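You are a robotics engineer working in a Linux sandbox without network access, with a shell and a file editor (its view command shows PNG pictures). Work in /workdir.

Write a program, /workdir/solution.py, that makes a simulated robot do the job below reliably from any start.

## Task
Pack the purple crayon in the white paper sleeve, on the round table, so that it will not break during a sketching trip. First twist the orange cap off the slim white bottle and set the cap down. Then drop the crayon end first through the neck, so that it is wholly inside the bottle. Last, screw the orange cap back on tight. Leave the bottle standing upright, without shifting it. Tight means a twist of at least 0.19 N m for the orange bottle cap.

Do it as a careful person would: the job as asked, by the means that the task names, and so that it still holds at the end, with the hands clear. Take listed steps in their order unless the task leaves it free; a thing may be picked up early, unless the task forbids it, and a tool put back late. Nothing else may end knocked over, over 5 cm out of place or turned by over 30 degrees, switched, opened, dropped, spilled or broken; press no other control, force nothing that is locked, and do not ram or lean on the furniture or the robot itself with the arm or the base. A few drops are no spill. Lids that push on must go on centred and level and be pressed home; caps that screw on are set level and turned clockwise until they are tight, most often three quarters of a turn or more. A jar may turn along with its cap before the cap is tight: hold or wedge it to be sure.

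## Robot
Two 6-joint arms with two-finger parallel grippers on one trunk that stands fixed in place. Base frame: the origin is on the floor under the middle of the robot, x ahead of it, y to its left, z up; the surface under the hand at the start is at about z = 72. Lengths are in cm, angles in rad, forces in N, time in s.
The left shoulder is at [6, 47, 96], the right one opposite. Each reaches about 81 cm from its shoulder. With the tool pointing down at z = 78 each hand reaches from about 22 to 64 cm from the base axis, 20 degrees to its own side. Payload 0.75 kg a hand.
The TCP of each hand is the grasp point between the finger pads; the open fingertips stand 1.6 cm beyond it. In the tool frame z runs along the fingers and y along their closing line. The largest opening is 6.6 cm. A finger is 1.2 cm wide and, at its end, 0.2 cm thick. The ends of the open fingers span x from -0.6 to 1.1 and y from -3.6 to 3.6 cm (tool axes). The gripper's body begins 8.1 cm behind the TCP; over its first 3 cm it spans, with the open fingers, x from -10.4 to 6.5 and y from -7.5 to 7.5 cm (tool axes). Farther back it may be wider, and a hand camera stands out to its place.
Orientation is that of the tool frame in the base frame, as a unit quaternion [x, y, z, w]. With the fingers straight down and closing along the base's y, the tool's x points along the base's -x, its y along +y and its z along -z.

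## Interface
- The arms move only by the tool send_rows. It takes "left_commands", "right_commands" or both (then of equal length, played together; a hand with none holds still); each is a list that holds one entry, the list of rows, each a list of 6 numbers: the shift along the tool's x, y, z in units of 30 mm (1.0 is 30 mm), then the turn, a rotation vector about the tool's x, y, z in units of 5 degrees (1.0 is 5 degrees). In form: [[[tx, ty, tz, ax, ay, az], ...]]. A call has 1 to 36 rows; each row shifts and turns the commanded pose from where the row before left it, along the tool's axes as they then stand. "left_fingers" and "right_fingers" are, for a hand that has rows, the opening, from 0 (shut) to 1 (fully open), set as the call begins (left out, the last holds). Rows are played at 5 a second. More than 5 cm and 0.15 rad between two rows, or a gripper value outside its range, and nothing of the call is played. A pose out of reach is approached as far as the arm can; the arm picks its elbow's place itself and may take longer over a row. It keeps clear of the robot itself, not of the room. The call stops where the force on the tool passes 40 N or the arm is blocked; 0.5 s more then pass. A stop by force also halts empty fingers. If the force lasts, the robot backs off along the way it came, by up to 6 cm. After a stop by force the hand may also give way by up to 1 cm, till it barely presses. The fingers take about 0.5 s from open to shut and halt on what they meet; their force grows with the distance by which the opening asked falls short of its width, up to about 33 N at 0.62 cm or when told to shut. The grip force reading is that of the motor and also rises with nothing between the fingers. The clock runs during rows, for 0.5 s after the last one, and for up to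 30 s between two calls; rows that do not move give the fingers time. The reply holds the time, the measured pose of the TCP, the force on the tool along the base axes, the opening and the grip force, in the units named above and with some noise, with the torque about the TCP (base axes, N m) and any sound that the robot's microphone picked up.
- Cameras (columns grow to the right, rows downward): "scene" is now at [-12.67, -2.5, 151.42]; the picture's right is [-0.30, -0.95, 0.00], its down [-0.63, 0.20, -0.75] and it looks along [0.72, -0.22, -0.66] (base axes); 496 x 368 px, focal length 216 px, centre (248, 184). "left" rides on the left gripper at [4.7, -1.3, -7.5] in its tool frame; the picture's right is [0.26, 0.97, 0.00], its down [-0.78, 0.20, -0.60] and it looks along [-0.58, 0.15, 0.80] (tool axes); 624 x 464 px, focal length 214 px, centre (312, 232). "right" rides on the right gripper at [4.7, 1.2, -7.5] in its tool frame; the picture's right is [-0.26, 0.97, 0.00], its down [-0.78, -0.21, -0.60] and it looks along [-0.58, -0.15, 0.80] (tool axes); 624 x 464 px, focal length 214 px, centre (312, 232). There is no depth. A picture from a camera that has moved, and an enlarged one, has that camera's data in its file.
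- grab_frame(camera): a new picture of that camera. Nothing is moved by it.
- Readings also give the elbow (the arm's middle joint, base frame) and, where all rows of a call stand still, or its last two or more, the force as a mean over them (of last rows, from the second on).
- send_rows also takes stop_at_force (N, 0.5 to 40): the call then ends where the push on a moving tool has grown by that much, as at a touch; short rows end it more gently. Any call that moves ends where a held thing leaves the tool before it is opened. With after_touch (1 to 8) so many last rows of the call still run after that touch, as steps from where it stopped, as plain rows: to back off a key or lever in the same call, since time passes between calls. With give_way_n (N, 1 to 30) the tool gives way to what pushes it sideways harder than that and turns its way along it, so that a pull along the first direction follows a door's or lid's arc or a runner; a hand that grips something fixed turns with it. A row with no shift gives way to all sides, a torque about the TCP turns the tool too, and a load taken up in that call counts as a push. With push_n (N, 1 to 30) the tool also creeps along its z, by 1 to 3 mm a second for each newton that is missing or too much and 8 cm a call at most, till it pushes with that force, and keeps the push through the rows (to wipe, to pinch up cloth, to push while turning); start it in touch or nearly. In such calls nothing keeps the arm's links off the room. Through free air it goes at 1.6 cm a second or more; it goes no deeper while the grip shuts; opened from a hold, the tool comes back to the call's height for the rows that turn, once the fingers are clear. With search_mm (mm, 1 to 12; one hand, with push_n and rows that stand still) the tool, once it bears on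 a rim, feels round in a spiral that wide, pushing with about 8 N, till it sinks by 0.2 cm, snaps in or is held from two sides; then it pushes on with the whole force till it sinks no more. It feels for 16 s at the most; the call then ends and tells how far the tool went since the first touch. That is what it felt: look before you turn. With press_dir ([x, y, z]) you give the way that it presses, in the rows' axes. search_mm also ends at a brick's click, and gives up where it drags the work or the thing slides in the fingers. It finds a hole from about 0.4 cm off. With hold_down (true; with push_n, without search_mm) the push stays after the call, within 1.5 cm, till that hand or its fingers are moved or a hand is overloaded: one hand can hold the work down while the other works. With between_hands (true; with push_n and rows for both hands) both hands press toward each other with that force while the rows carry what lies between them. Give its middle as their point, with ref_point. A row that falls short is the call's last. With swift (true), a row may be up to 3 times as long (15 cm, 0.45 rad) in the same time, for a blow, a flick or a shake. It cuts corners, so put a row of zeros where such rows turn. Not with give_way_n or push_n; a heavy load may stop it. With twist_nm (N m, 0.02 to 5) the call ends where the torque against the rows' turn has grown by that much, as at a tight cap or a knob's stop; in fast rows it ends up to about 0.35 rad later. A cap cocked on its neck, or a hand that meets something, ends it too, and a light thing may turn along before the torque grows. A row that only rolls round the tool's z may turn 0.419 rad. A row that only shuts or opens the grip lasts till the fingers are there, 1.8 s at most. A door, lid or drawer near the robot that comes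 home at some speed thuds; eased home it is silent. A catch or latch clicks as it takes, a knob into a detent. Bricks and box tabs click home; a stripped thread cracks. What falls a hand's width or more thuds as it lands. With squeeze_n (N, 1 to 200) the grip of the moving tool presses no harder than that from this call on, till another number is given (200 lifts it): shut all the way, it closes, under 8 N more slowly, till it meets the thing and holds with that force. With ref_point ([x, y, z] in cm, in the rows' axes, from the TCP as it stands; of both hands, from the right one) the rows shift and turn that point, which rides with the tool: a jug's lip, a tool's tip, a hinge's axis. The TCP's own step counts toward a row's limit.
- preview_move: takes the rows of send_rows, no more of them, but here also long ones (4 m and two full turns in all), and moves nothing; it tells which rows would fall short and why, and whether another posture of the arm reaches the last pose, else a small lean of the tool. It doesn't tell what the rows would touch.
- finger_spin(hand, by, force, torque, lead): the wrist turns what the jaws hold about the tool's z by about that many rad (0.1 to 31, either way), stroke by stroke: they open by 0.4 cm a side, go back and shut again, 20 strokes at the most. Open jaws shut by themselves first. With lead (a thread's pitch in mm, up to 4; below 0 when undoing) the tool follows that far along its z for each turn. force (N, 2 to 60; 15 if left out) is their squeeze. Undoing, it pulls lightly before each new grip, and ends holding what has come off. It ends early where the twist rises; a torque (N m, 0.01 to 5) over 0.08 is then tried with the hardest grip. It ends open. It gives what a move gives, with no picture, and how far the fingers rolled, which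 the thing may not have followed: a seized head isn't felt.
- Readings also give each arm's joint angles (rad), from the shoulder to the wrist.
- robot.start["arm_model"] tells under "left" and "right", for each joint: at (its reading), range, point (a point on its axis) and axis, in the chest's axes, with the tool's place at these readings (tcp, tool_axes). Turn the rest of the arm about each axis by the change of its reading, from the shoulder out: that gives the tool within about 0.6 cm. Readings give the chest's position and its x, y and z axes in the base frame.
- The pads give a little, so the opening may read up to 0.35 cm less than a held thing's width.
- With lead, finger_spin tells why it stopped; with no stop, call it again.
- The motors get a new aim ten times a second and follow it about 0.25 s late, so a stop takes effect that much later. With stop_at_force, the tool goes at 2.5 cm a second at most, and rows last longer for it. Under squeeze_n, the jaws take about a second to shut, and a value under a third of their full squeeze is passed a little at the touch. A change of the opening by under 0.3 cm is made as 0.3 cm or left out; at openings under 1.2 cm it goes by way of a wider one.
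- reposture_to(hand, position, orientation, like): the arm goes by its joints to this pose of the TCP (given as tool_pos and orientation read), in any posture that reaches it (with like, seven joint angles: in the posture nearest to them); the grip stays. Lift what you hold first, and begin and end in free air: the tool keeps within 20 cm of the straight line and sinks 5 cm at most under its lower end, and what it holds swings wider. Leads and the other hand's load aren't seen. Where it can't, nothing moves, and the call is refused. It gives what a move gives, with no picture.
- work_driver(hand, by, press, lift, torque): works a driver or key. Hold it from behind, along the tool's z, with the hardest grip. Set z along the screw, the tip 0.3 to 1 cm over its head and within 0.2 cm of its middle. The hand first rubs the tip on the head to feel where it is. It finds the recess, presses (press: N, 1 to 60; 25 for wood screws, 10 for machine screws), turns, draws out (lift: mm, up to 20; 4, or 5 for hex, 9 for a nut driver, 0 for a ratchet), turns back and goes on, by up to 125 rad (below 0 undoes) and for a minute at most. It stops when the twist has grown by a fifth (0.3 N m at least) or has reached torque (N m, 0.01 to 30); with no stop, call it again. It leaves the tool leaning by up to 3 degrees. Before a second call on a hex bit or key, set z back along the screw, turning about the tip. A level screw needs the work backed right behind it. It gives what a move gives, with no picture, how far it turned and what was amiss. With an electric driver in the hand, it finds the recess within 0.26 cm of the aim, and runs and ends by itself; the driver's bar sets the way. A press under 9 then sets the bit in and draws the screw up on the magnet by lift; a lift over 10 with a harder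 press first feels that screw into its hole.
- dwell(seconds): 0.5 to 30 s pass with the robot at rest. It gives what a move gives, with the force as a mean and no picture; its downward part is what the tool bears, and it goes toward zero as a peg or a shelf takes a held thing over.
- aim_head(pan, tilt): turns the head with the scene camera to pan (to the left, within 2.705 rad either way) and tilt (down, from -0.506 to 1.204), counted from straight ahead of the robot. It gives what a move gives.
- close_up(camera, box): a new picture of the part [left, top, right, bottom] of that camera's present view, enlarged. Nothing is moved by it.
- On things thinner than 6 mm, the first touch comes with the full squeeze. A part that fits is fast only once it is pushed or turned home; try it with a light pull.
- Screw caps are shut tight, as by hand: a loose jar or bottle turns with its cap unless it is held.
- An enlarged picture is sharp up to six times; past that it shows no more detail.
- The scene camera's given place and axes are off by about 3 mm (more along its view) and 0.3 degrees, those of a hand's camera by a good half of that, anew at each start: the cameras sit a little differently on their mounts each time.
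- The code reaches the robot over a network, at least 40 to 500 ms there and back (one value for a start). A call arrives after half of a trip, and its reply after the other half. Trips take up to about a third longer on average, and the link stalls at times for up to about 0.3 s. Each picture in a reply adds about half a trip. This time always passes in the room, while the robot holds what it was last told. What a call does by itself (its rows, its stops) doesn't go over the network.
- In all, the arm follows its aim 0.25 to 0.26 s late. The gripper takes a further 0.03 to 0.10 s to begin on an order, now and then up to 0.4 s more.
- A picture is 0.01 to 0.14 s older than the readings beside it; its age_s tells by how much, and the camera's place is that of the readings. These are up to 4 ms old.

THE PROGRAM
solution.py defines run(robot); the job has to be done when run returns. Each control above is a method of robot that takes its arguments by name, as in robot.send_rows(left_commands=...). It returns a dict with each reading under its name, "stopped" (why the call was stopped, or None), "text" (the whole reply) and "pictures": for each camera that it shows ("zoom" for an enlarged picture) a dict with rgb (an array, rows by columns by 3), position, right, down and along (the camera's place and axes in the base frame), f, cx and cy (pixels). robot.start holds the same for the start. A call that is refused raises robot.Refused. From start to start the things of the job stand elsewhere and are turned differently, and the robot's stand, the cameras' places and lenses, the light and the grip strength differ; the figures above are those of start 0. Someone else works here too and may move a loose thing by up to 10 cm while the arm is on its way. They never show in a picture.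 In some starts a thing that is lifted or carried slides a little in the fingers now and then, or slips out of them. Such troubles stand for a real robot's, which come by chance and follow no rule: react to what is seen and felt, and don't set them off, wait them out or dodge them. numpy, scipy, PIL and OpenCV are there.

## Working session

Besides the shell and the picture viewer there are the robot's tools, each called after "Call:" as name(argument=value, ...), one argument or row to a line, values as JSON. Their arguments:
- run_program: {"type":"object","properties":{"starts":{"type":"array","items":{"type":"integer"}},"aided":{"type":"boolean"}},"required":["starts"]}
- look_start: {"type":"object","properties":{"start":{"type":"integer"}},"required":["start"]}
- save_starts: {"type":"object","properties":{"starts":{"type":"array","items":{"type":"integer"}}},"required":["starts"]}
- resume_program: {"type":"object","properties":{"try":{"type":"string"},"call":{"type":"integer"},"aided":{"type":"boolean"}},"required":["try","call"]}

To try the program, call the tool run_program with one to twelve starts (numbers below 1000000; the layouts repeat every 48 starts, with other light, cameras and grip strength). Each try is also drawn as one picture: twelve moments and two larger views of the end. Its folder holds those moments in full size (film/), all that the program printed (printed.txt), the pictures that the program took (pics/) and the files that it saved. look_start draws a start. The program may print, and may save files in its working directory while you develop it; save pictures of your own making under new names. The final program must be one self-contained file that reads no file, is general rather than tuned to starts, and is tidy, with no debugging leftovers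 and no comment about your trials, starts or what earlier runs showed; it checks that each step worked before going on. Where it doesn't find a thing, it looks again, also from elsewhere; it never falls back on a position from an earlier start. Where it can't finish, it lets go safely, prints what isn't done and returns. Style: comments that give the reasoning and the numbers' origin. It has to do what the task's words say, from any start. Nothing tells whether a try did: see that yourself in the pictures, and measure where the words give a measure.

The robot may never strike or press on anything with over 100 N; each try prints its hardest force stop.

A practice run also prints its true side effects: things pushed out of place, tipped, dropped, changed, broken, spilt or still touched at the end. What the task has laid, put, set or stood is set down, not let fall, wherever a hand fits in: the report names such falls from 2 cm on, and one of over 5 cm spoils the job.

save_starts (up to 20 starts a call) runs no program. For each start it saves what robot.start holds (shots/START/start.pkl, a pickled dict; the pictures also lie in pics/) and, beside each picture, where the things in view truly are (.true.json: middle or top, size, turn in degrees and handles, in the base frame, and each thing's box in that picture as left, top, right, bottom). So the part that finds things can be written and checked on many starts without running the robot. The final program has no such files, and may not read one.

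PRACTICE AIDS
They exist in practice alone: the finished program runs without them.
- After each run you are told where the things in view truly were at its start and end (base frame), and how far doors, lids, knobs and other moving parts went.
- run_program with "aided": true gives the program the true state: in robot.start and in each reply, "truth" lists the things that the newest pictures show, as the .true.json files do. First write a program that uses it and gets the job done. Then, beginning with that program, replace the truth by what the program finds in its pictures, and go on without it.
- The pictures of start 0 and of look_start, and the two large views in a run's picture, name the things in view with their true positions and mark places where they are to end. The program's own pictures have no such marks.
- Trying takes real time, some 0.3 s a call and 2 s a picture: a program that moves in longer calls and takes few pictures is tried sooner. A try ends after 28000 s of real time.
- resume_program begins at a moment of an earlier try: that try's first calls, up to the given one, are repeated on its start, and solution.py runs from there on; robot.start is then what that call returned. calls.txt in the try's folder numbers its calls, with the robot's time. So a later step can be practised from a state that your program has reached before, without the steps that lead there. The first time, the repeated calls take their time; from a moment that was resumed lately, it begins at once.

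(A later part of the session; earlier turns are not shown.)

```bash
cd /workdir && sed -n 1,400p src/e_job.py
```

```text
# ---------------------------------------------------------------- the job

STROKE = 2.8      # the last joint is turned this far either way, a little short of its stops
THREAD = 0.3      # how far the cap rises in one turn
CAP_GRIP = 1.9    # the TCP over the cap's lower edge: the fingertips end just above that edge
ON_CAP = CAP_SEAT + CAP_GRIP
# The holding hand lies nearly level, as it reaches farthest so, and just high enough for its camera,
# which hangs below it, to clear the table.
HOLD_HEIGHT, HOLD_PITCH = 9.3, 8
DOWN_REACH = 57   # how far from its shoulder a hand can work while it points straight down
OPEN_SPOT = np.array([39.0, 0.0, TABLE])   # both hands reach this place with ease

# A way to take the crayon. end (1: the point, -1: the butt) goes into the neck first. tilt leans the
# fingers toward that end, and skew turns them off the crayon's line (both in degrees).
Grasp = namedtuple("Grasp", "cost arm place axes hull gap tilt end skew")


def spread(points, foot):
    """The least distance from these points to a bottle that stands there."""
    return np.hypot(np.maximum(norm(points[:, :2] - foot[:2], axis=1) - CAP_WIDTH / 2, 0),
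                    np.maximum(points[:, 2] - TABLE - 16, 0)).min()


def off_trunk(points):
    """The least distance from these points to the robot's own platform, which ends at x = 18, z = 82."""
    return norm(np.maximum(points[:, ::2] - [18, 82], 0), axis=1).min()


class Job:
    """The steps of the job, and what is known of its things."""

    def __init__(self, robot):
        self.link = Link(robot)
        self.scene = Scene(self.link)
        self.arms = [Arm(self.link, "left"), Arm(self.link, "right")]
        self.shape = CAPPED            # how the bottle looked last
        self.foot = self.home = None   # where the bottle stands, and where it has to end
        self.touched = False           # whether a hand may have moved it since it was last seen
        self.cap = self.spot = None    # where the loose cap is, and where it was set down
        self.crayon = None
        self.packed = False
        self.tried = []                # the hands and ends with which the crayon has been taken

    # --- getting about

    def other(self, arm):
        return self.arms[arm is self.arms[0]]

    def roles(self, foot):
        """The nearer hand turns the cap, since a hand that points down reaches less far; the other holds."""
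        return sorted(self.arms, key=lambda arm: arm.span(foot))

    def clearances(self, arm, place, axes):
        """The hand's distances from the table, the bottle, the other hand, the platform and other things.

        4 cm is ample. The last two are drawn too large already, and so get a head start.
        """
        points, other = arm.hull(place, axes), self.other(arm)
        return np.array([points[:, 2].min() - TABLE, 5 if self.foot is None else spread(points, self.foot),
                         cdist(points[::2], other.hull(*other.pose)[::2]).min() - 1,
                         off_trunk(points) + 3, self.scene.gap(points) + 1.5])

    def travel(self, arm, goal):
        """Swing to these joints, by way of raised poses where the hand would pass too near something."""
        def over(q):
            """The pose itself and poses over it, drawn in (the reach shrinks with height) or not, by height."""
            place, axes = arm.forward(q)
            higher = [(lift, arm.nearest(place + lift * (UP - draw * arm.outward(place)), axes, q, 0.05))
                      for lift, draw in product((6, 12, 18), (0.6, 0.2, -0.2)) if place[2] < TABLE + 30]
            return [(0, tuple(q))] + [(lift, tuple(q)) for lift, q in higher if q is not None]

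        @cache
        def leg(a, b):
            """The least share of the needed clearances that a swing between these joints keeps."""
            between = np.linspace(a, b, 2 + int(12 * np.abs(np.subtract(a, b)).max()))
            return min(np.min(self.clearances(arm, *arm.forward(q)) / needed) for q in between)

        def room(stops):
            return min(map(leg, stops, stops[1:]))

        start = arm.joints
        # no way can keep farther off than its own ends do
        needed = np.clip(0.8 * np.minimum(*[self.clearances(arm, *arm.forward(q)) for q in (start, goal)]), 0.01, 4)
        pairs = sorted(product(over(start), over(goal)), key=lambda pair: pair[0][0] + pair[1][0])
        ways = [(tuple(start), first, last, tuple(goal)) for (_, first), (_, last) in pairs]
        stops = next((way for way in ways if room(way) >= 1), None) or max(ways, key=room)
        if room(stops) < 0.37:   # 1.5 cm of the 4
            raise Trouble(f"the {arm.hand} arm has no free way")
        print('  travel', arm.hand, goal.round(2), 'stops', len(set(stops)), round(room(stops), 1), needed.round(1))  # dbg
        for before, q in zip(stops, stops[1:]):
            if q != before:
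                arm.swing(np.array(q))

    def go(self, arm, place, axes, like=None):
        q = arm.nearest(place, axes, arm.joints if like is None else like)
        if q is None:
            raise Trouble(f"the {arm.hand} arm cannot reach {np.round(place, 1)}")
        self.travel(arm, q)

    def set_down(self, arm):
        """Lower what the hand carries till the table bears it, ease off and let go."""
        place, axes = arm.rest
        off = arm.pose[0] - place
        if off[2] > 5 and norm(off[:2]) > 2:
            self.go(arm, place + 5 * UP, axes)
        arm.line(place + UP, axes)
        arm.lower(place, axes)
        arm.line(arm.pose[0], free=False)
        arm.rest = None
        arm.open()

    def park(self, arm):
        """Put down what the hand has, back away from it and go out of the head camera's sight."""
        if arm.rest and arm.read("grip_width") > 0.3:
            if arm.load and spread(arm.hull(*arm.pose), self.foot) < 2:   # first up, off the neck
                arm.line(arm.pose[0] + 5 * UP, step=0.7, free=False)
            self.set_down(arm)
        arm.rest, arm.load = None, []
        if arm.read("grip_width") < OPEN - 0.3:
            arm.open()
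        place, axes = arm.pose
        if place[2] < TABLE + 20:   # something may stand between the fingers
            back = UP if axes[2, 2] < -0.7 else -axes[:, 2]
            for way in (8 * back, 4 * back + 6 * UP, 8 * UP, -4 * axes[:, 2]):
                if arm.path(place + way):
                    arm.line(place + way)
                    break
        side = np.array([24, np.sign(arm.shoulder[1]) * 38, 104])
        if norm(place - side) > 6:
            self.go(arm, side, arm.pitched(side, 90), WRIST_DOWN)

    def clear(self):
        """Park both hands: first the steeper, upper one, while the other may still steady the bottle."""
        upper, lower = sorted(self.arms, key=lambda arm: arm.pose[1][2, 2])
        try:
            self.park(upper)
        finally:
            self.park(lower)

    # --- finding things

    def find_bottle(self):
        """Find the bottle anew, with the cap or without; tell how far it is from where it was."""
        seen = None
        if self.foot is not None:
            view = self.scene.zoom([self.foot + 6 * UP])
            for shape, radius in ((CAPPED, 11), (UNCAPPED, 3)):   # white alone is too common to seek far
                seen = locate(view, shape, self.foot, radius)
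                if seen:
                    break
        if not seen:
            shape = self.shape
            seen = self.scene.find(shape, self.foot)
        if not seen:
            raise Trouble("the bottle is not to be seen standing on the table")
        moved = np.zeros(3) if self.foot is None else seen.base - self.foot
        if self.home is None:
            self.home = seen.base
        elif not self.touched and norm(moved) > 1:
            self.home = self.home + moved   # someone else has put it there, so there it belongs
        self.shape, self.foot, self.touched = shape, seen.base, False
        return norm(moved)

    def viewpoint(self, arm, target, back, side, height, roll, leeway=40):
        """Joints that aim the hand's camera at the target from that place, or by the leeway farther back."""
        out = arm.outward(target)
        for back in np.arange(back, back + leeway, 1.5):
            eye = target - back * out + side * np.cross(UP, out) + height * UP
            axes = frame(target - eye, -out - UP) @ about_z(roll) @ about_y(0.3)   # 0.3: it looks past the fingers
            place = eye - axes @ arm.lens[0]
            q = arm.nearest(place, axes, WRIST_DOWN, 0.1)
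            if q is not None and arm.chain.slack(place, axes) > 3.5 and self.clearances(arm, place, axes).min() > 4:
                return q
        return None

    def sight(self, arm):
        """Let the arm learn from a look at the bottle; at first its camera may point wrong by 9 degrees."""
        new = len(arm.sightings) < 2
        view = arm.look(bottle_points(self.foot), 0.16 if new else 0.08)
        base, axis = snap(view, self.foot, UP, self.shape, 0.16 if new else 0.1, arm.hides)
        seen = fit(view, base, axis, self.shape, hidden=arm.hides)
        if seen and seen.share.min() > 0.4 and seen.share.mean() > 0.6:
            arm.learn(view, seen, self.foot)
        print('  sight', arm.hand, seen and ((seen.base + 10 * seen.axis - self.foot - 10 * UP).round(2), np.degrees(seen.axis[:2]).round(1), seen.share.round(2)), np.degrees(arm.errors[:6]).round(1), arm.errors[6:9].round(2))  # dbg

    def calibrate(self, arm):
        """Look at the bottle from several sides, and with the wrist rolled, till the arm's errors are known."""
        for _ in range(3):
            if len(arm.sightings) >= 4:
                return
            for view in [(10, 0, 23, 0), (12, 10, 22, 0), (6, 0, 22, 1.5), (6, 0, 22, -1.5), (12, -10, 22, 0),
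                         (20, 0, 15, 0)]:
                q = self.viewpoint(arm, self.foot + 8 * UP, *view)
                if q is not None:
                    self.travel(arm, q)
                    self.sight(arm)
            self.park(arm)
            if self.find_bottle() > 0.4:   # it was moved meanwhile, which spoils the sightings
                arm.sightings, arm.errors = [], np.zeros(12)
        if len(arm.sightings) < 4:
            raise Trouble(f"the {arm.hand} camera does not make out the bottle")

    def find(self, parts, last, name):
        """Find a thing with the head's camera, else with those of the hands, from above and behind the bottle."""
        seen = self.scene.find(parts, last)
        behind = self.foot + 7 * unit((self.foot - self.scene.whole.eye) * [1, 1, 0])
        for arm, roll in product(self.roles(behind), (1.5, -1.5)):
            if seen:
                return seen
            self.calibrate(arm)
            q = self.viewpoint(arm, behind, 5, 0, 35, roll)
            if q is not None:
                self.travel(arm, q)
                seen = locate(arm.look([behind], 0.5), parts, behind, 25, hidden=arm.hides)
                self.park(arm)
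        if not seen:
            raise Trouble(f"the {name} is not to be seen")
        return seen

    def take_stock(self):
        """Find what lies loose, and map the rest of the table."""
        known = [bottle_points(self.foot)]
        if self.shape is UNCAPPED:
            self.cap = self.find(LOOSE_CAP, self.cap, "cap").base
            known.append(rings(self.cap, UP, CAP, 8))
        else:
            self.cap = None
        if not self.packed:
            self.crayon = self.find(CRAYON, self.crayon and self.crayon.base, "crayon")
            known.append(rings(self.crayon.base, self.crayon.axis, np.vstack([BUTT, POINT]), 8))
        self.scene.survey(known)

    # --- the bottle

    def hold(self, arm, pitch):
        """Take the bottle's body from the side, and keep it down on the table."""
        self.calibrate(arm)
        for _ in range(3):
            place = self.foot + HOLD_HEIGHT * UP
            axes = arm.pitched(place, pitch)
            self.go(arm, place - 9 * axes[:, 2], axes, WRIST_AHEAD)
            if self.find_bottle() < 0.8:   # the open fingers have 1.8 cm to spare on either side
                break
        else:
            raise Trouble("the bottle does not stay in its place")
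        arm.settle(place - 4 * axes[:, 2], axes, 0.3, 2)
        arm.line(place, axes, 1.0)
        arm.grip(30, BOTTLE_WIDTH)
        self.touched = True
        arm.nudge(-0.4 * UP)
        state(arm, 'hold'); tr(self.link, 1)  # dbg

    def carry(self, goal):
        """Move the bottle, just high enough to pass over the crayon; and again if it is seen off the goal."""
        arm = min(self.arms, key=lambda arm: max(arm.span(self.foot), arm.span(goal)))

        def bent(pitch):
            """How far the wrist keeps from straight, where it could not steer; -1 if it is near a stop."""
            ends = [arm.nearest(p, arm.pitched(p, pitch), WRIST_AHEAD, 0.15) for foot in (self.foot, goal)
                    for p in (foot + HOLD_HEIGHT * UP, foot + (HOLD_HEIGHT + 3) * UP - 8 * arm.outward(foot))]
            return min(-1 if q is None else min(-q[4], 0.6) for q in ends)

        self.hold(arm, max((25, 15, 35, 5, 45), key=bent))
        arm.rest = place, axes = arm.pose
        way = goal - self.foot
        for _ in range(3):
            arm.line(place + 1.8 * UP, step=0.7, free=False)
            place, axes = place + way, bend(arm.outward(place), arm.outward(place + way)) @ axes
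            arm.line(place + 1.8 * UP, axes, 1.0, free=False)
            arm.check_grip(BOTTLE_WIDTH)
            arm.rest, self.foot = (place, axes), goal
            arm.lower(place, axes)
            seen = self.scene.find_near(self.shape, goal, 3)
            state(arm, 'carried'); tr(self.link)  # dbg
            if not seen or norm(seen.base - goal) < (0.3 if goal is self.home else 1.0):
                break
            (place, axes), way = arm.pose, goal - seen.base
        arm.line(arm.pose[0], free=False)   # ease off, lest the bottle spring aside as it is let go
        arm.rest = None
        self.park(arm)
        self.find_bottle()

    def workable(self, foot, grasps, spare):
        """Whether the job can be done on a bottle that is brought there, with that much (cm) to spare."""
        turner, holder = self.roles(foot)
        top = foot + (ON_CAP + 2.6) * UP   # where the cap has just left the neck
        side = foot + HOLD_HEIGHT * UP + (0.3 + spare) * holder.outward(foot)
        if turner.chain.slack(top, turner.pitched(top, 90)) <= 1.5 + spare:
            return False
        if not holder.postures(side, holder.pitched(side, HOLD_PITCH)):
            return False
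        if self.cap is not None:
            # the turner has to get at the loose cap, and the bottle must not sweep it along on the way
            gaps = [norm(place - self.cap) for place in np.linspace(self.foot, foot, 20)]
            if turner.span(self.cap) > DOWN_REACH or gaps[-1] < 8 + 4 * spare or min(gaps) < min(4.5, gaps[0] - 0.1):
                return False
        return self.packed or (spread(np.linspace(*crayon_ends(*self.crayon[:2]), 10), foot) > 0.8 + spare
                               and any(spread(grasp.hull, foot) > 2.2 + spare for grasp in grasps))

    def prepare(self):
        """Clear the hands, find the things and see that they can be worked on; give the crayon's grasps."""
        self.clear()
        self.find_bottle()
        for _ in range(6):
            self.take_stock()
            grasps = [] if self.packed else self.grasps()
            roomy = [grasp for grasp in grasps if grasp.gap > 2]
            if not self.packed and not roomy and self.draw_in():
                continue
            grasps = roomy or grasps
            if not self.packed and not grasps:
                raise Trouble("no hand can get at the crayon")
            if not self.workable(self.foot, grasps, 0):
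                places = around(self.foot, 25, 1.0)
                far = norm(places - self.foot, axis=1)
                free = self.scene.room_at(places) > np.minimum(4, far - 3.5)   # the bottle hides cloth itself
                goal = next((p for p in places[free][np.argsort(far[free])] if self.workable(p, grasps, 1.5)), None)
                if goal is None:
                    break
                self.carry(goal)
            elif all(len(arm.sightings) >= 4 for arm in self.arms):
                return grasps
            for arm in self.roles(self.foot):   # this takes a while, so the things are sought anew after it
                self.calibrate(arm)
        raise Trouble("the bottle is not where both hands reach it")

    def put_back(self):
        """Stand the bottle where it stood, as nearly as the soft arms can."""
        self.clear()
        self.find_bottle()
        if norm(self.foot - self.home) > 0.6:
            self.carry(self.home)
        tr(self.link)  # dbg
        if norm(self.foot - self.home) > 0.6:
            raise Trouble("the bottle is not yet in its place")

    # --- the cap

    def beside(self, points, holder=None):
        """How far these points are from the bottle, and from that hand once it holds the bottle."""
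        if holder is None:
            return spread(points, self.foot)
        held = self.foot + HOLD_HEIGHT * UP
        hand = holder.hull(held, holder.pitched(held, HOLD_PITCH))
        return min(spread(points, self.foot), cdist(points, hand).min() - 1)

    def cap_spot(self, turner, holder):
        """A pose in which the turner sets the cap on bare cloth: near by, far from the edge and the crayon."""
        places = around(self.foot, 24, 1.5)
        cost = 0.15 * norm(places - self.scene.centre, axis=1) + 0.1 * norm(places - self.foot, axis=1)
        cost -= np.minimum(self.scene.room_at(places), 7)
        if not self.packed:
            cost -= 0.5 * np.minimum(norm(places - crayon_middle(self.crayon), axis=1), 18)
        for place in places[np.argsort(cost)] + CAP_GRIP * UP:
            if 30 < turner.span(place) < DOWN_REACH - 3 and norm(place - self.foot) > 12:
                axes = turner.over(place, UP, -STROKE)
                points = turner.hull(place, axes)
                if self.beside(points, holder) > 5 and min(self.scene.gap(points), off_trunk(points)) > 3:
                    self.cap = self.spot = place - CAP_GRIP * UP
                    return place, axes
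        raise Trouble("there is no bare place for the cap")

    def grip_cap(self, arm, roll):
        """Take the cap on the held bottle from above, with the wrist's axis on the bottle's; give that axis."""
        base = self.foot
        place = base + (ON_CAP + 5.5) * UP - 2.5 * arm.outward(base)   # drawn in, as the reach shrinks with height
        self.go(arm, place, arm.over(place, UP, roll), WRIST_DOWN)
        for height, reach, within in ((ON_CAP + 1, 1.0, 0.4), (ON_CAP, 0.4, 0.15)):   # roughly, then finely
            seen = fit(arm.look(bottle_points(base)), base, UP, CAPPED, reach, (0.7, 0.7, 0.015), arm.hides)
            print('  see', seen and ((seen.base - base).round(2), np.degrees(seen.axis[:2]).round(1), seen.share.round(2)))  # dbg
            if not seen or seen.share[0] < 0.4:
                raise Trouble(f"the {arm.hand} camera does not find the cap on the bottle")
            axis = seen.axis
            base = seen.base + ON_CAP * (axis - UP)   # the foot of an upright bottle with its cap at that place
            place = seen.base + height * axis
            arm.settle(place, arm.over(place, axis, roll), within)
        arm.grip(30, CAP_WIDTH)
        state(arm, 'cap'); tr(self.link)  # dbg
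        return axis

    def regrip(self, arm, roll):
        """Let go of the cap, turn the wrist to this angle and take the cap again."""
        arm.open(4.5)
        arm.roll(roll - arm.joints[5], 0.4)
        arm.grip(30, CAP_WIDTH)

    def loosen(self, arm, axis):
        """Break the tight cap loose. That takes nearly as much twist as the holder's grip bears.

        So it goes in short steps, with the bottle pressed on the table, till the twist has fallen
        from about 0.4 N m to what friction alone reads.
        """
        arm.nudge(-axis)
        for step in range(8):
            arm.roll(-0.2, 0.07)
            loose = step >= 2 and arm.read("moment")[2] > -0.18
            if loose:
                break
```

```bash
cd /workdir && sed -n 400,800p src/e_job.py
```

```text
                break
        arm.nudge(axis)
        state(arm, 'broke'); tr(self.link, 1)  # dbg
        if not loose:
            raise Trouble("the bottle turns along with its cap")

    def uncap(self):
        """Undo the cap by some 1.3 turns of the wrist (its thread has 0.8), and set it down."""
        self.prepare()
        if self.shape is UNCAPPED:
            return
        turner, holder = self.roles(self.foot)
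        spot = self.cap_spot(turner, holder)
        self.hold(holder, HOLD_PITCH)
        axis = self.grip_cap(turner, STROKE)
        self.loosen(turner, axis)
        turner.roll(-STROKE - turner.joints[5], 0.25, rise=0.8 * THREAD)
        self.regrip(turner, 0)
        turner.roll(-STROKE, 0.25, rise=0.4 * THREAD)
        state(turner, 'undone'); tr(self.link, 1)  # dbg
        # straight up along the neck, slowly where the cap could still catch, then clear of it
        (place, axes), level = turner.pose, holder.pose[0][2]
        turner.line(place + 1.2 * axis, axes, 0.4, free=False)
        state(turner, 'lifted'); state(holder); tr(self.link, 1)  # dbg
        if holder.pose[0][2] > level + 0.15:
            raise Trouble("the bottle comes up with its cap")
        turner.rest, turner.load = spot, [np.array([0, 0, CAP_GRIP])]
        turner.line(place + 2.6 * axis, axes, 0.7, free=False)
        turner.line(place + 6 * axis - 3 * turner.outward(place), axes, free=False)
        turner.check_grip(CAP_WIDTH)
        self.set_down(turner)
        self.clear()
        self.find_bottle()
        tr(self.link)  # dbg
        if self.shape is not UNCAPPED:
            raise Trouble("the cap is still on the bottle")

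    def pick_cap(self, arm, roll):
        """Take the loose cap from above, after a look from afar and one from near by."""
        base = self.cap
        self.go(arm, base + 8 * UP, arm.over(base + 8 * UP, UP, roll), WRIST_DOWN)
        for height, within in ((3.0, 0.4), (CAP_GRIP, 0.15)):
            seen = locate(arm.look([base], 0.35), LOOSE_CAP, base, 3, 0.4, arm.hides)
            if not seen or norm(seen.base - self.cap) > 2:
                raise Trouble("the cap is not where it was")
            base = seen.base
            arm.settle(base + height * UP, arm.over(base + height * UP, UP, roll), within)
        arm.grip(30, CAP_WIDTH)
        state(arm, 'cap picked'); tr(self.link, 1)  # dbg
        arm.rest = place, axes = arm.pose
        arm.load = [axes.T @ (base - place)]
        arm.line(place + 6 * UP, free=False)

    def fetch_cap(self, turner, holder):
        """Hold the bottle and pick up the cap; where it has come to lie badly for that, move it first."""
        def hull(roll):
            places = self.cap + np.outer([CAP_GRIP, CAP_GRIP + 6], UP)
            return np.vstack([turner.hull(place, turner.over(place, UP, roll)) for place in places])

        def room(roll):
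            points = hull(roll)
            return min(self.beside(points), self.scene.gap(points), off_trunk(points))

        if self.spot is None or norm(self.cap - self.spot) > 2.5 or self.beside(hull(-STROKE), holder) < 2.5:
            self.pick_cap(turner, max(np.linspace(-STROKE, STROKE, 15), key=room))
            turner.rest = self.cap_spot(turner, holder)
            self.park(turner)
        self.hold(holder, HOLD_PITCH)
        self.pick_cap(turner, -STROKE)   # so that a whole stroke is left for screwing it on

    def seat_cap(self, arm):
        """Set the held cap over the neck. One picture shows both, so the arm's own errors drop out."""
        place = self.foot + (RIM + 3.5 + CAP_GRIP) * UP - 2 * arm.outward(self.foot)
        self.go(arm, place, arm.over(place, UP, -STROKE))
        base, axis = self.foot, UP
        # after a miss, aim a little nearer to the shoulder or farther off: that is what the camera judges worst
        misses, leads = 0, (-0.08, -0.2, 0.08, -0.08)

        def hidden(view, points):
            sight = view.between(points) - cap.base
            height = sight @ cap.axis
            in_cap = (np.abs(height - 1.2) < 1.3) & (np.sum(sight ** 2, -1) - height ** 2 < 1.65 ** 2)
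            return in_cap.any(1) | arm.hides(view, points)

        for _ in range(12):
            arm.check_grip(CAP_WIDTH)
            place, axes = arm.pose
            rim = place + axes @ arm.load[0]
            view = arm.look(np.vstack([rings(base, axis, [(0, BOTTLE_WIDTH / 2)], 8), rings(rim, UP, CAP, 8)]))
            cap = fit(view, rim, -axes[:, 2], LOOSE_CAP, 0.6, (0.3, 0.3, 0.02 + 0.02 * misses), arm.hides)
            body = cap and fit(view, base, axis, UNCAPPED, 0.6, (0.5, 0.2, 0.03), hidden)
            if not body or cap.share[0] < 0.4 or body.share[0] < 0.4:
                raise Trouble("the camera does not show cap and bottle")
            arm.load, base, axis = [axes.T @ (cap.base - place)], body.base, body.axis
            height = (cap.base - base) @ axis
            aim = base + leads[misses] * arm.outward(base)
            print('  seat', misses, arm.load[0].round(2), np.degrees((axes.T @ cap.axis)[:2]).round(1), 'off', (cap.base - aim - height * axis).round(2), round(height, 2), base.round(2), np.degrees(axis[:2]).round(1), cap.share.round(2), body.share.round(2)); tr(self.link)  # dbg
            axes = arm.over(base + (RIM + CAP_GRIP) * axis, axis, -STROKE)
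            start = aim - axes @ arm.load[0]   # the TCP's place if the cap's edge were at the bottle's foot
            if norm(cap.base - aim - height * axis) > 0.15 or height > RIM + 1.2:   # within the play, and near?
                arm.settle(start + (RIM + 0.6) * axis, axes, 0.12, 2, 1.0)
                continue
            for height in (RIM - 0.3, RIM - 0.8, CAP_SEAT + 0.2, CAP_SEAT - 0.3):
                if arm.sink(start + height * axis, axes):
                    break
            state(arm, 'seated %.2f' % ((arm.pose[0] - start) @ axis)); tr(self.link, 1)  # dbg
            if (arm.pose[0] - start) @ axis < RIM - 0.9:   # well below the rim: on the thread
                arm.rest, arm.load = None, []
                self.regrip(arm, -STROKE)   # let go once, so that the cap lies level
                return
            arm.line(start + (RIM + 0.6) * axis, axes, 0.7, free=False)
            misses += 1
            if misses == len(leads):
                break
        raise Trouble("the cap does not go over the neck")

    def tighten(self, arm):
        """Turn the cap clockwise; tell after how many rad it was tight, or None if it never was.

        Friction alone reads as 0.1 N m, so 0.38 is well over the 0.19 that is asked. A twist that
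        stays over 0.28 will do too: the cap is then as tight as the grips can make it.
        """
        turned, twists = 0.0, [0.0]
        while twists[-1] < 0.38 and np.sum(np.array(twists) > 0.28) < 5:
            if turned > 12:
                return None
            if arm.joints[5] > STROKE - 0.2:
                self.regrip(arm, -STROKE)
            step = 0.3 if twists[-1] < 0.15 else 0.08   # short steps once it bites, not to strip the thread
            arm.roll(step, 0.1, rise=-step * THREAD / 2 / np.pi)
            turned += step
            twists.append(arm.read("moment")[2])
            print('   turn %.2f twist %.2f z %.2f' % (turned, twists[-1], arm.pose[0][2]), arm.read('contact_force'))  # dbg
        tr(self.link, 1)  # dbg
        arm.roll(-0.05, 0.1)   # unwind the soft wrist, lest it spring on as the fingers open
        return turned

    def recap(self):
        """Put the cap on, unless it is on already, and screw it tight."""
        self.prepare()
        turner, holder = self.roles(self.foot)
        fresh = self.shape is UNCAPPED
        if fresh:
            self.fetch_cap(turner, holder)
            self.seat_cap(turner)
        else:
            self.hold(holder, HOLD_PITCH)
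            self.grip_cap(turner, -STROKE)
        turned = self.tighten(turner)
        # the thread takes three quarters of a turn (4.7 rad): a cap that is tight much sooner is cocked
        if turned is None or fresh and turned < 3.3:
            self.uncap()
            raise Trouble("the cap has not run down its thread")
        self.clear()
        self.find_bottle()
        tr(self.link)  # dbg
        if self.shape is not CAPPED:
            raise Trouble("the cap is not on the bottle")

    # --- the crayon

    def grasps(self, tilts=(30, 22, 14, 6), leans=(0, 5, -5, 10, -10), offsets=(1, 0, 2), skews=(0,)):
        """The ways in which a hand can take the crayon, the best first.

        Best is a grip 1 cm behind the middle, with the fingers tilted by some 24 degrees toward the
        end that goes first: with the crayon upright, the hand then slopes down to it, clear of the bottle.
        """
        found, middle = [], crayon_middle(self.crayon)
        for arm, end, tilt, lean, offset, skew in product(self.arms, (1, -1), tilts, leans, offsets, skews):
            lead, a = about_z(np.radians(skew)) @ (end * self.crayon.axis), np.radians(tilt)
            axes = turn(lead * np.radians(lean)) @ frame(lead * np.sin(a) - UP * np.cos(a), lead)
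            # the fingers' ends span x from -0.6 to 1.1; their lower corner is to touch the table
            corner = TIP + max(0.6 * np.tan(a), -1.1 * np.tan(a))
            place = (middle - np.sign(tilt) * offset * end * self.crayon.axis
                     - (corner - CRAYON_RADIUS / np.cos(a)) * axes[:, 2])
            low = arm.nearest(place, axes, WRIST_DOWN, 0.1)
            high = None if low is None else arm.nearest(place + 8 * UP, axes, low, 0.07)
            # on the way down the wrist must be neither straight nor flip, and the elbow not be stretched
            if (high is None or min(abs(low[4]), abs(high[4])) <= 0.3 or np.abs(high - low).max() >= 0.9
                    or arm.chain.slack(place - UP, axes) <= 0.7):
                continue
            points = arm.hull(place, axes)
            gap = self.scene.gap(points)
            if off_trunk(points) > 2 and gap > 1.1:   # the map's cells are 1 cm apart
                cost = (abs(abs(tilt) - 24) / 16 + abs(offset - 1) / 2 + abs(lean) / 5 + (skew / 20) ** 2
                        + (end < 0) / 3 + (tilt < 0) / 2 + 1.5 * max(3.5 - gap, 0) ** 2
                        + 0.6 * self.tried.count((arm, end)))
                found.append(Grasp(cost, arm, place, axes, points, gap, tilt, end, skew))
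        return sorted(found, key=lambda grasp: grasp.cost)

    def grip_crayon(self, grasp):
        """Come down on the crayon, with two looks on the way, and take it; give its pose and the leading end."""
        arm, crayon, place, axes, end = grasp.arm, self.crayon, grasp.place, grasp.axes, grasp.end
        self.tried.append((arm, end))
        askew = np.tan(np.radians(abs(grasp.skew)))   # a crayon that lies askew needs a wider opening
        self.go(arm, place + (8 * UP if grasp.tilt > 0 else 4 * UP - 5 * axes[:, 2]), axes, WRIST_DOWN)
        for height in (3.0, 1.0):
            view, middle = arm.look(crayon_ends(crayon.base, crayon.axis), 0.15), crayon_middle(crayon)
            seen = locate(view, CRAYON, middle, 6, 0.4, arm.hides)
            # where the bottle hides an end from the head's camera, that may have taken one end for the other
            flip = -1 if seen and seen.axis @ crayon.axis < 0 else 1
            if not seen or norm(crayon_middle(seen) - middle) > 2 or degrees_between(flip * seen.axis, crayon.axis) > 8:
                raise Trouble("the crayon is not where it was")
            spin = bend(crayon.axis, flip * seen.axis)
            crayon, end = seen, flip * end
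            place, axes = crayon_middle(seen) + spin @ (place - middle), spin @ axes
            if height == 1.0:
                arm.open(2.4 + 2 * askew)   # narrow, so that both fingertips reach the table though the hand leans
            arm.settle(place + height * UP, axes, 0.3)
        arm.lower(place, axes)
        arm.grip(10, 2 * CRAYON_RADIUS, 0.25 + askew)   # gently: it is wax
        state(arm, 'crayon'); tr(self.link, 1)  # dbg
        return crayon, end

    def draw_in(self):
        """Slide a crayon that lies too far out or too near something into the open; tell whether that could be.

        Any grip will do for this, also one that is too flat or too askew to pack it with.
        """
        inward = 8 * unit((OPEN_SPOT - crayon_middle(self.crayon)) * [1, 1, 0])
        grasps = self.grasps((36, -42), (0, 8, -8), (2.5, 1), (0, 20, -20, 40, -40, 55, -55))
        for grasp, veer in product(grasps, (0, 0.8, -0.8)):
            arm, way = grasp.arm, about_z(veer) @ inward
            points = grasp.hull + way
            room = min(spread(np.vstack([grasp.hull, points]), self.foot), self.scene.gap(points), off_trunk(points))
            if (room > 2.2 and (self.cap is None or norm(grasp.place + way - self.cap) > 11)
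                    and all(arm.postures(grasp.place + way + height * UP, grasp.axes, 0.07) for height in (-1, 5))):
                print('draw in', arm.hand, grasp.cost, grasp.tilt, grasp.skew, grasp.gap, way)  # dbg
                self.calibrate(arm)
                self.grip_crayon(grasp)
                arm.line(arm.pose[0] + way + 0.2 * UP, step=1.0, free=False)
                self.park(arm)
                tr(self.link, 1)  # dbg
                return True
        return False

    def upright(self, arm, grasp, yaw, goal):
        """The tool's pose that has the crayon hang straight down with its lower end at the goal."""
        upper, lower = arm.load[::grasp.end]
        axes = about_z(np.radians(yaw)) @ arm.pitched(goal, grasp.tilt)
        axes = bend(axes @ (lower - upper), -UP) @ axes
        return goal - axes @ lower, axes

    def stands(self, watcher):
        """Two postures from which the camera sees the mouth, as far round from each other as the arm gets."""
        found = []
        for a in np.radians(np.arange(-45, 46, 7.5)):
            ways = (self.viewpoint(watcher, self.foot + (RIM + 3) * UP, far * np.cos(a), far * np.sin(a), height, 0, 1)
                    for far, height in ((20, 14), (24, 12), (16, 18)))
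            found += [q for q in ways if q is not None][:1]
        if len(found) < 4:   # under 22 degrees apart, they would tell too little of depth
            raise Trouble(f"the {watcher.hand} camera has no room to look from two sides")
        return [found[0], found[-1]]

    def watch(self, watcher, arm):
        """One look at the crayon over the bottle: the view, and the crayon's ends as far as it tells."""
        arm.check_grip(2 * CRAYON_RADIUS)
        place, axes = arm.pose
        ends, mouth = place + arm.load @ axes.T, self.foot + RIM * UP

        def hands(view, points):
            return arm.hides(view, points) | watcher.hides(view, points)

        def hands_or_neck(view, points):
            """Below the rim, only what is seen through the opening shows."""
            behind_wall = (points[:, 2] < mouth[2]) & (norm(view.meet(points, mouth) - mouth, axis=1) > 0.85)
            return hands(view, points) | behind_wall

        view = watcher.look([*ends, mouth - 6 * UP], 0.1)
        bottle = fit(view, self.foot, UP, UNCAPPED, 0.8, (0.3, 0.3, 0.015), hands)
        shift = bottle and mouth - bottle.base - RIM * bottle.axis
        print('  watch', bottle and (shift.round(2), bottle.share.round(2)))  # dbg
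        if not bottle or bottle.share.mean() < 0.4 or norm(shift) > 1.5:
            raise Trouble(f"the {watcher.hand} camera does not make out the bottle's mouth")
        view.eye = view.eye + shift   # now the picture shows the mouth where it is taken to be
        seen = locate_held(view, ends, place, hands_or_neck)
        if seen is None:
            raise Trouble("the crayon is not to be seen over the bottle")
        return view, view.meet(seen, ends[0], (view.eye - mouth) * [1, 1, 0])

    def gauge(self, watcher, arm, stands):
        """Measure the crayon's ends in depth too, by looks from both stands; the watcher is at the first."""
        first, line = self.watch(watcher, arm)
        stands.reverse()
        self.travel(watcher, stands[0])
        second, ends = self.watch(watcher, arm)
        ends = second.meet(ends, first.eye, np.cross(*(line - first.eye)))   # in the plane that the first look gave
        place, axes = arm.pose
        print('  in hand', np.round(arm.load, 2).tolist(), '->', ((ends - place) @ axes).round(2).tolist(), 'mid', (ends.mean(0) - self.foot - RIM * UP).round(2), 'lean', np.degrees(unit(ends[1] - ends[0])[:2]).round(1)); tr(self.link, 1)  # dbg
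        arm.load = list((ends - place) @ axes)
        return ends

    def insert(self, grasp):
        """Stand the held crayon in the neck, under the eye of the other hand's camera."""
        arm, watcher, mouth = grasp.arm, self.other(grasp.arm), self.foot + RIM * UP

        def steers(yaw):
            """How far wrist and elbow keep from straight with the hand turned so; -1 if it does not reach."""
            poses = [self.upright(arm, grasp, yaw, mouth + height * UP) for height in (4, -3)]
            joints = [arm.nearest(*pose, WRIST_AHEAD, 0.1) for pose in poses]
            return min(-1 if q is None else min(abs(q[4]), 0.35, q[2] - 0.3) for q in joints)

        yaw = max((0, 15, -15, 25, -25), key=steers)
        self.go(arm, *self.upright(arm, grasp, yaw, mouth + 4 * UP), WRIST_AHEAD)
        stands = self.stands(watcher)
        self.travel(watcher, stands[0])
        self.gauge(watcher, arm, stands)
        for _ in range(6):
            arm.settle(*self.upright(arm, grasp, yaw, mouth + 1.2 * UP))
            lower = self.gauge(watcher, arm, stands)[::grasp.end][1]
            if norm((lower - mouth)[:2]) > 0.25:   # half of the crayon's play in the neck
                continue
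            self.touched = True
            if not arm.sink(*self.upright(arm, grasp, yaw, mouth - 1.5 * UP)):
                # nothing was felt, but it could have slid in the fingers or gone past the neck: look
                lower = self.watch(watcher, arm)[1][::grasp.end][1]
                print('  dipped', (lower - mouth).round(2)); tr(self.link, 1)  # dbg
                if lower[2] < mouth[2] - 0.6 and norm((lower - mouth)[:2]) < 0.8:
                    break
            arm.line(arm.pose[0] + 2.5 * UP, step=0.7, free=False)
        else:
            raise Trouble("the crayon does not go into the neck")
        depth = np.clip((arm.pose[0] - lower)[2] - TIP - 1.2, 1.5, 3)   # as deep as leaves the fingers clear of the rim
        arm.line(*self.upright(arm, grasp, yaw, mouth - depth * UP), 0.7, free=False)
        state(arm, 'inserted'); tr(self.link, 1)  # dbg

    def look_in(self):
        """Look straight down the neck for the crayon; with the camera on the far side, the arm need not stretch."""
        arm, mouth = self.roles(self.foot)[0], self.foot + RIM * UP
        for roll in (2.6, -2.6, 1.5):
            q = self.viewpoint(arm, mouth, 0, 0, 16, roll, 1)
            if q is not None:
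                self.travel(arm, q)
                arm.settle(*arm.forward(q), 0.3, 2)
                view = arm.look([mouth], 0.05)
                self.park(arm)
                return crayon_inside(view, self.foot)
        return False

    def pack(self):
        """Pick the crayon up, put its end in the neck and let it drop."""
        self.clear()
        self.find_bottle()
        if not self.scene.find(CRAYON, self.crayon.base) and self.look_in():
            self.packed = True   # it has slipped from the fingers, but into the neck
            return
        grasps = [grasp for grasp in self.prepare() if spread(grasp.hull, self.foot) > 2.2]
        grasp = min(grasps, key=lambda grasp: grasp.cost - 0.5 * min(spread(grasp.hull, self.foot), 5))
        arm = grasp.arm
        print('grasp', arm.hand, grasp.cost, grasp.tilt, grasp.end, spread(grasp.hull, self.foot))  # dbg
        crayon, end = self.grip_crayon(grasp)
        arm.rest = place, axes = arm.pose
        # the closing fingers have centred it along y
        arm.load = list((crayon_ends(crayon.base, crayon.axis) - place) @ axes * [1, 0, 1])
        arm.line(place + 8 * UP, step=1.0, free=False)
        self.insert(grasp._replace(end=end))
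        arm.rest = None
        arm.open(3)
        self.packed = True
        self.clear()
        self.find_bottle()
        if not self.look_in():
            if self.scene.find(CRAYON):
                self.packed = False
                raise Trouble("the crayon has fallen beside the bottle")
            print("The crayon was let go in the neck and is not on the table, but it does not show in the bottle.")


def attempt(step, tries=5):
    """Do a step, and again if it goes wrong; tell whether it was done."""
    for _ in range(tries):
        try:
            step()
            return True
        except Exception as trouble:   # of any kind, such as a fit that breaks down: the hands must still be cleared
            import traceback; isinstance(trouble, Trouble) or print('CRASH', traceback.format_exc())  # dbg
            print(f"{step.__name__}: {trouble}")
    return False


def run(robot):
    job = Job(robot)
    left = [(job.uncap, "take the cap off and set it down"), (job.pack, "drop the crayon in"),
            (job.recap, "screw the cap on tight")]
    while left and attempt(left[0][0]):
        print('== done', left[0][1])  # dbg
        left.pop(0)
    if job.home is not None and not attempt(job.put_back):
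        left.append((job.put_back, "leave the bottle standing in its place"))
    if not attempt(job.clear):
        left.append((job.clear, "take the hands away"))
    print("Not done: " + "; ".join(name for _, name in left) if left else "Done.")
```

```bash
cd /workdir && cat dev/an57.py; echo ------; cat dev/kinsim.py; echo -----; cat dev/harness.py; echo -----; cat dev/drawin.py; cat dev/full.py
```

```text
import sys; sys.path.insert(0,'/workdir/dev')
from rerun import *
import glob
g=program(); Scene=g['Scene']; ims=[]
for d in sorted(glob.glob('/workdir/runs/03[1-7]*')+glob.glob('/workdir/runs/04[2-9]*')+glob.glob('/workdir/runs/0[5-9]*')):
    try: log=pickle.load(open(d+'/log.pkl','rb'))
    except Exception: continue
    i=next((i for i,e in enumerate(log) if e[0]=='grab_frame'),None)
    if i is None or 'truth' not in log[0][3]: continue
    T={t['name']:t for t in log[0][3]['truth']}
    class R:
        Refused=RuntimeError; start=log[0][3]
        def grab_frame(s,**k): return log[i][3]
    foot=np.array(T['empty varnish bottle']['centre'][:2]+[72.]); y=np.radians(T['crayon']['yaw']); a=np.array([np.cos(y),np.sin(y),0])
    sc=Scene(g['Link'](R())); sc.survey([g['bottle_points'](foot),g['rings'](np.array(T['crayon']['centre'])-4.6*a,a,np.vstack([g['BUTT'],g['POINT']]),8)])
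    P=sc.solid.data; near=P[(P[:,0]<52)&(np.abs(P[:,1])<30)]
    if len(near):
        print(d[14:],len(near),near.min(0),near.max(0))
        im=cv2.resize(np.ascontiguousarray(log[i][3]['pictures']['scene']['rgb'][:,:,::-1]),None,fx=3,fy=3,interpolation=cv2.INTER_CUBIC)
        for u in sc.whole.pixel(near[near[:,2]<72.5]): cv2.circle(im,tuple(((u+.5)*3).astype(int)),1,(0,0,255),-1)
        c=(sc.whole.pixel(np.array([42,0,72.]))*3).astype(int); im=np.ascontiguousarray(im[c[1]-200:c[1]+148,max(c[0]-234,0):c[0]+234]); cv2.putText(im,d[14:],(3,14),0,0.5,(0,255,255),1); ims.append(im)
mont(ims[:12],4,w=468,h=348)
------
"""Planning only: ideal arms, true poses in place of pictures. usage: kinsim.py first count"""
import sys,os; os.environ['OMP_NUM_THREADS']=os.environ['OPENBLAS_NUM_THREADS']='1'
sys.path.insert(0,'/workdir/dev')
from rerun import *
import glob,json,traceback
cv2.setNumThreads(0)
def surveys():
    """first survey picture of a logged run per layout"""
    f='/workdir/dev/surveys.pkl'
    if os.path.exists(f): return pickle.load(open(f,'rb'))
    out={}
    for d in sorted(glob.glob('/workdir/runs/03[1-7]*')+glob.glob('/workdir/runs/04[25]*')):
        n=int(d.split('start')[1])%48
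        try: log=pickle.load(open(d+'/log.pkl','rb'))
        except Exception: continue
        i=next((i for i,e in enumerate(log) if e[0]=='grab_frame'),None)
        if i is None or 'truth' not in log[0][3]: continue
        T={t['name']:t for t in log[0][3]['truth']}
        out[n]=(log[0][3],log[i][3],T)
    pickle.dump(out,open(f,'wb')); return out
S=surveys()
g=program(); Job,Arm,Scene,Seen,Trouble,UP,norm=[g[k] for k in 'Job Arm Scene Seen Trouble UP norm'.split()]
W={}
g['state']=g['tr']=lambda *a,**k:None
def seen(b,a=UP,n=2): return Seen(np.array(b,float),np.array(a,float),np.ones(n),None)
_joints=Arm.joints.fget
Arm.joints=property(lambda s: s.__dict__['q'].copy() if 'q' in s.__dict__ else _joints(s))
def setq(s,q):
    s.__dict__['q']=np.array(q); W['near']=min(W['near'],9)
    if s.__dict__.get('has')=='bottle': W['foot']=np.append((s.pose[0]+s.off)[:2],72)
    if s.__dict__.get('has')=='cap': W['cap']=np.append(s.pose[0][:2],72)
    if s.__dict__.get('has')=='crayon': W['crayon']=seen(np.append((s.pose[0]+s.off)[:2],72.42),W['crayon'].axis,3)
def swing(s,q): setq(s,q)
def line(s,place,axes=None,step=2.0,free=True):
    p=s.path(place,axes,step)
    if p is None: raise Trouble(f"no straight way {s.hand} in "+' < '.join(f.name for f in traceback.extract_stack()[-2:-5:-1]))
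    setq(s,p[-1])
def opn(s,width=6.6):
    s.w=width; has=s.__dict__.pop('has',None); p=s.pose[0]
    if has=='cap': W['capped']=p[2]>80
    if has=='crayon' and p[2]>80: W['inside']=True
def grip(s,sq,width,spare=0.25):
    s.w=width; p=s.pose[0]
    s.has={3.0:'bottle',3.1:'cap'}.get(width,'crayon')
    s.off=(W['foot'] if s.has=='bottle' else W['crayon'].base)-p
def read(s,name):
    if name=='grip_width': return s.__dict__.get('w',6.6)
    if name=='moment': return [0,0,W['twist']]
    return s.link.now[f'{s.hand}_{name}']
def roll(s,by,rate,rise=0):
    q=s.joints; q[5]+=by; setq(s,q)
    if s.__dict__.get('has')=='cap': W['turned']=max(W['turned']+by,0); W['twist']=0.4*(by>0 and W['turned']>4.6)
def sink(s,place,axes):
    s.line(place,axes,0.4); return False
def lower(s,place,axes):
    here=s.joints; s.line(place-0.8*UP,axes,0.4); setq(s,here); s.line(place,axes,0.4)
Arm.swing,Arm.line,Arm.open,Arm.grip,Arm.read,Arm.roll,Arm.sink,Arm.lower=swing,line,opn,grip,read,roll,sink,lower
Arm.check_grip=Arm.nudge=lambda *a,**k:None
def look(s,*a): W['looker']=s
Arm.look=look
Job.sight=lambda s,arm: arm.sightings.append(0)
def truth_of(parts):
    if parts is g['CRAYON']: return None if W['inside'] else W['crayon']
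    if parts is g['LOOSE_CAP']: return seen(W['cap'],n=1)
    return seen(W['foot']) if (parts is g['CAPPED'])==W['capped'] else None
def locate(view,parts,*a,**k):
    if parts is g['CRAYON'] and W['move'] is not None:
        c=W['crayon']; W['crayon']=seen(c.base+W['move'],c.axis,3); W['move']=None
    return truth_of(parts)
g['locate']=locate
def fit(view,base,axis,parts,*a,**k):
    if parts is g['LOOSE_CAP']:
        p,ax=W['looker'].pose; return seen(p+ax@W['looker'].load[0],-ax[:,2],1)
    return seen(W['foot'])
g['fit']=fit; g['crayon_inside']=lambda *a: W['inside']
Scene.zoom=lambda *a,**k:None
Scene.find=lambda s,parts,*a: truth_of(parts)
Scene.find_near=Scene.find
_survey=Scene.survey
def survey(s,known):
    if s.solid is None: _survey(s,W['known'])
Scene.survey=survey
def watch(s,watcher,arm):
    p,ax=arm.pose; return None,p+arm.load@ax.T
def gauge(s,watcher,arm,stands):
    stands.reverse(); s.travel(watcher,stands[0]); return watch(s,watcher,arm)[1]
Job.watch,Job.gauge=watch,gauge
for name in ('carry','draw_in'):
    def wrap(f,name=name):
        def h(s,*a):
            r=f(s,*a); W['log'].append(name+('' if r is None else str(r))); return r
        return h
    setattr(Job,name,wrap(getattr(Job,name)))
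def attempt(step,tries=g['attempt'].__defaults__[0]):
    for _ in range(tries):
        try: step(); return True
        except Exception as e:
            where=[f.name for f in traceback.extract_tb(e.__traceback__)][2:]
            W['log'].append(f'{step.__name__}: {"" if isinstance(e,Trouble) else "CRASH "+repr(e)}{e} @{"/".join(where)}')
    W['ok']=False
    return False
g['attempt']=attempt
def case(seed):
    r=np.random.default_rng(seed); n=r.choice(sorted(S)); start,frame,T=S[n]
    class R:
        Refused=RuntimeError
        def grab_frame(s,**k): return frame
    R.start=start
    def crayon_at(c,yaw):
        a=np.array([np.cos(yaw),np.sin(yaw),0]); return seen(np.array([c[0],c[1],72.42])-4.6*a,a,3)
    foot0=np.array(T['empty varnish bottle']['centre'][:2]+[72.]); c0=crayon_at(T['crayon']['centre'],np.radians(T['crayon']['yaw']))
    W.clear(); W.update(known=[g['bottle_points'](foot0),g['rings'](c0.base,c0.axis,np.vstack([g['BUTT'],g['POINT']]),8)],log=[],ok=True,capped=True,inside=False,twist=0,turned=4.7,near=9,cap=None)
    sc=Scene(g['Link'](R())); sc.survey(None)
    def free(c,foot):
        e=np.linspace(*g['crayon_ends'](c.base,c.axis),12)
        return g['spread'](e,foot)>1 and sc.room_at(e*[1,1,0]+72*UP).min()>1.0
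    while 1:
        foot=foot0 if seed%2 else np.array([r.uniform(33,61),r.uniform(-27,8),72.])
        c=c0 if seed%2 else crayon_at([r.uniform(29,57),r.uniform(-13,20)],r.uniform(-3.14,3.14))
        if seed%2 or sc.room_at(foot[None])[0]>4 and free(c,foot) and g['spread'](g['crayon_middle'](c)[None],foot)>4: break
    while 1:
        a=r.uniform(0,6.28); move=r.uniform(4,10)*np.array([np.cos(a),np.sin(a),0])
        if free(seen(c.base+move,c.axis),foot): break
    W.update(foot=foot,crayon=c,move=move if seed%4 else None)
    head=f'{seed} layout {n} foot {foot[:2].round(1)} crayon {g["crayon_middle"](c)[:2].round(1)} yaw {np.degrees(np.arctan2(c.axis[1],c.axis[0])):.0f} moved to {(g["crayon_middle"](c)+move)[:2].round(1) if seed%4 else None}'
    g['run'](R())
    log=[l for l in W['log'] if 'not where it was' not in l]
    return W['ok'] and W['inside'] and W['capped'] and norm(W['foot']-foot)<0.7, head, log
if __name__=='__main__':
    from multiprocessing import Pool
    seeds=range(int(sys.argv[1]),int(sys.argv[1])+int(sys.argv[2])); bad=odd=0
    with Pool(os.cpu_count()) as P:
        for ok,head,log in P.imap(case,seeds):
            tr=[l for l in log if ':' in l]; bad+=not ok; odd+=bool(tr)
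            if not ok or tr:
                print('OK ' if ok else 'BAD',head,[l for l in log if ':' not in l])
                for l in dict.fromkeys(tr): print('      ',tr.count(l),l[:170])
    print('bad',bad,'with troubles',odd,'of',len(seeds))
-----


import pickle as _pk, time as _tm
np.set_printoptions(suppress=True, precision=2, linewidth=200)
class Rec:
    def __init__(s, robot):
        s._r = robot; s.start = robot.start; s.Refused = robot.Refused; s.log = [('start','',{},dict(robot.start))]; s.notes = []
    def __getattr__(s, name):
        f = getattr(s._r, name)
        def g(**k):
            r = f(**k)
            s.log.append((name, '', k, {a: (b if a != 'pictures' else {c: dict(d) for c, d in b.items()}) for a, b in r.items()}))
            extra = [l for l in r['text'].split('\n') if not l.startswith(('left_', 'right_', 'chest', 'head', 'time', 'stops so')) and 'joints allow' not in l and 'of its own' not in l and name!='grab_frame']
            if extra or r.get('stopped'): print('  #%d %s' % (len(s.log) - 1, name), r.get('stopped'), extra)
            return r
        return g
    def save(s):
        _pk.dump(s.log, open('log.pkl', 'wb')); _pk.dump(s.notes, open('notes.pkl', 'wb'))
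def _note(s, *a): s.robot.notes.append((len(s.robot.log) - 1,) + a)
Link.note = _note
def truth(r): return {x['name']: x for x in r['truth']}
def state(arm, tag=''):
    print('#%d' % (len(arm.link.robot.log) - 1), tag, arm.hand, 't', arm.link.now['time_s'], 'pos', arm.pose[0], 'F', arm.read('contact_force'), 'M', arm.read('moment'), 'w', arm.read('grip_width'), arm.read('grip_force'), 'q', arm.read('joint angles'))
def restore(robot, run, n):
    log = _pk.load(open('/workdir/runs/%s/log.pkl' % run, 'rb'))[:n + 1]
    now = robot.start; robot.start = log[0][3]; robot.log = log
    link = Link(robot); arms = {h: Arm(link, h) for h in ('left', 'right')}
    for name, _, k, r in log[1:]:
        link.now.update({a: b for a, b in r.items() if b is not None})
        if name == 'reposture_to': arms[k['hand']].aim = np.array(k['position']), Rotation.from_quat(k['orientation']).as_matrix()
        if name == 'send_rows':
            for h, a in arms.items():
                for row in k.get(h + '_commands', [[]])[0]:
                    p, R = a.aim; a.aim = p + R @ np.array(row[:3]) * 3, R @ turn(np.radians(np.array(row[3:]) * 5))
    link.now.update({a: b for a, b in now.items() if b is not None})
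    return link, arms['left'], arms['right']
def tr(link, fresh=0):
    if 'truth' not in link.now: return
    if fresh: link('grab_frame', camera='scene')
    T = truth(link.now)
    print('   truth', [(k[:6], T[k]['centre'], T[k]['yaw'], T[k]['tilt']) for k in ('empty varnish bottle', 'orange bottle cap', 'crayon') if k in T])
import builtins as _bi
_dbg = open('dbg.txt', 'w') if __name__ != 'builtins' else None
def print(*a, **k):
    _bi.print(*[str(x).replace('array', '').replace('np.float64', '') for x in a], **k, file=_dbg, flush=True)
-----

_grasps = Job.grasps; _done = [0]
def _g(self, *a, **k):
    if not a and not _done[0]:
        return []
    if a:
        found = _grasps(self, *a, **k)
        _done[0] += 1
        return [g for g in found if abs(g.skew) >= 55 and g.tilt < 0] or [g for g in found if g.tilt < 0] or found
    return _grasps(self, *a, **k)
Job.grasps = _g
_run = run
def run(robot):
    robot=Rec(robot)
    try: _run(robot)
    finally: robot.save()

_run = run
def run(robot):
    robot=Rec(robot)
    try: _run(robot)
    finally: robot.save()
```

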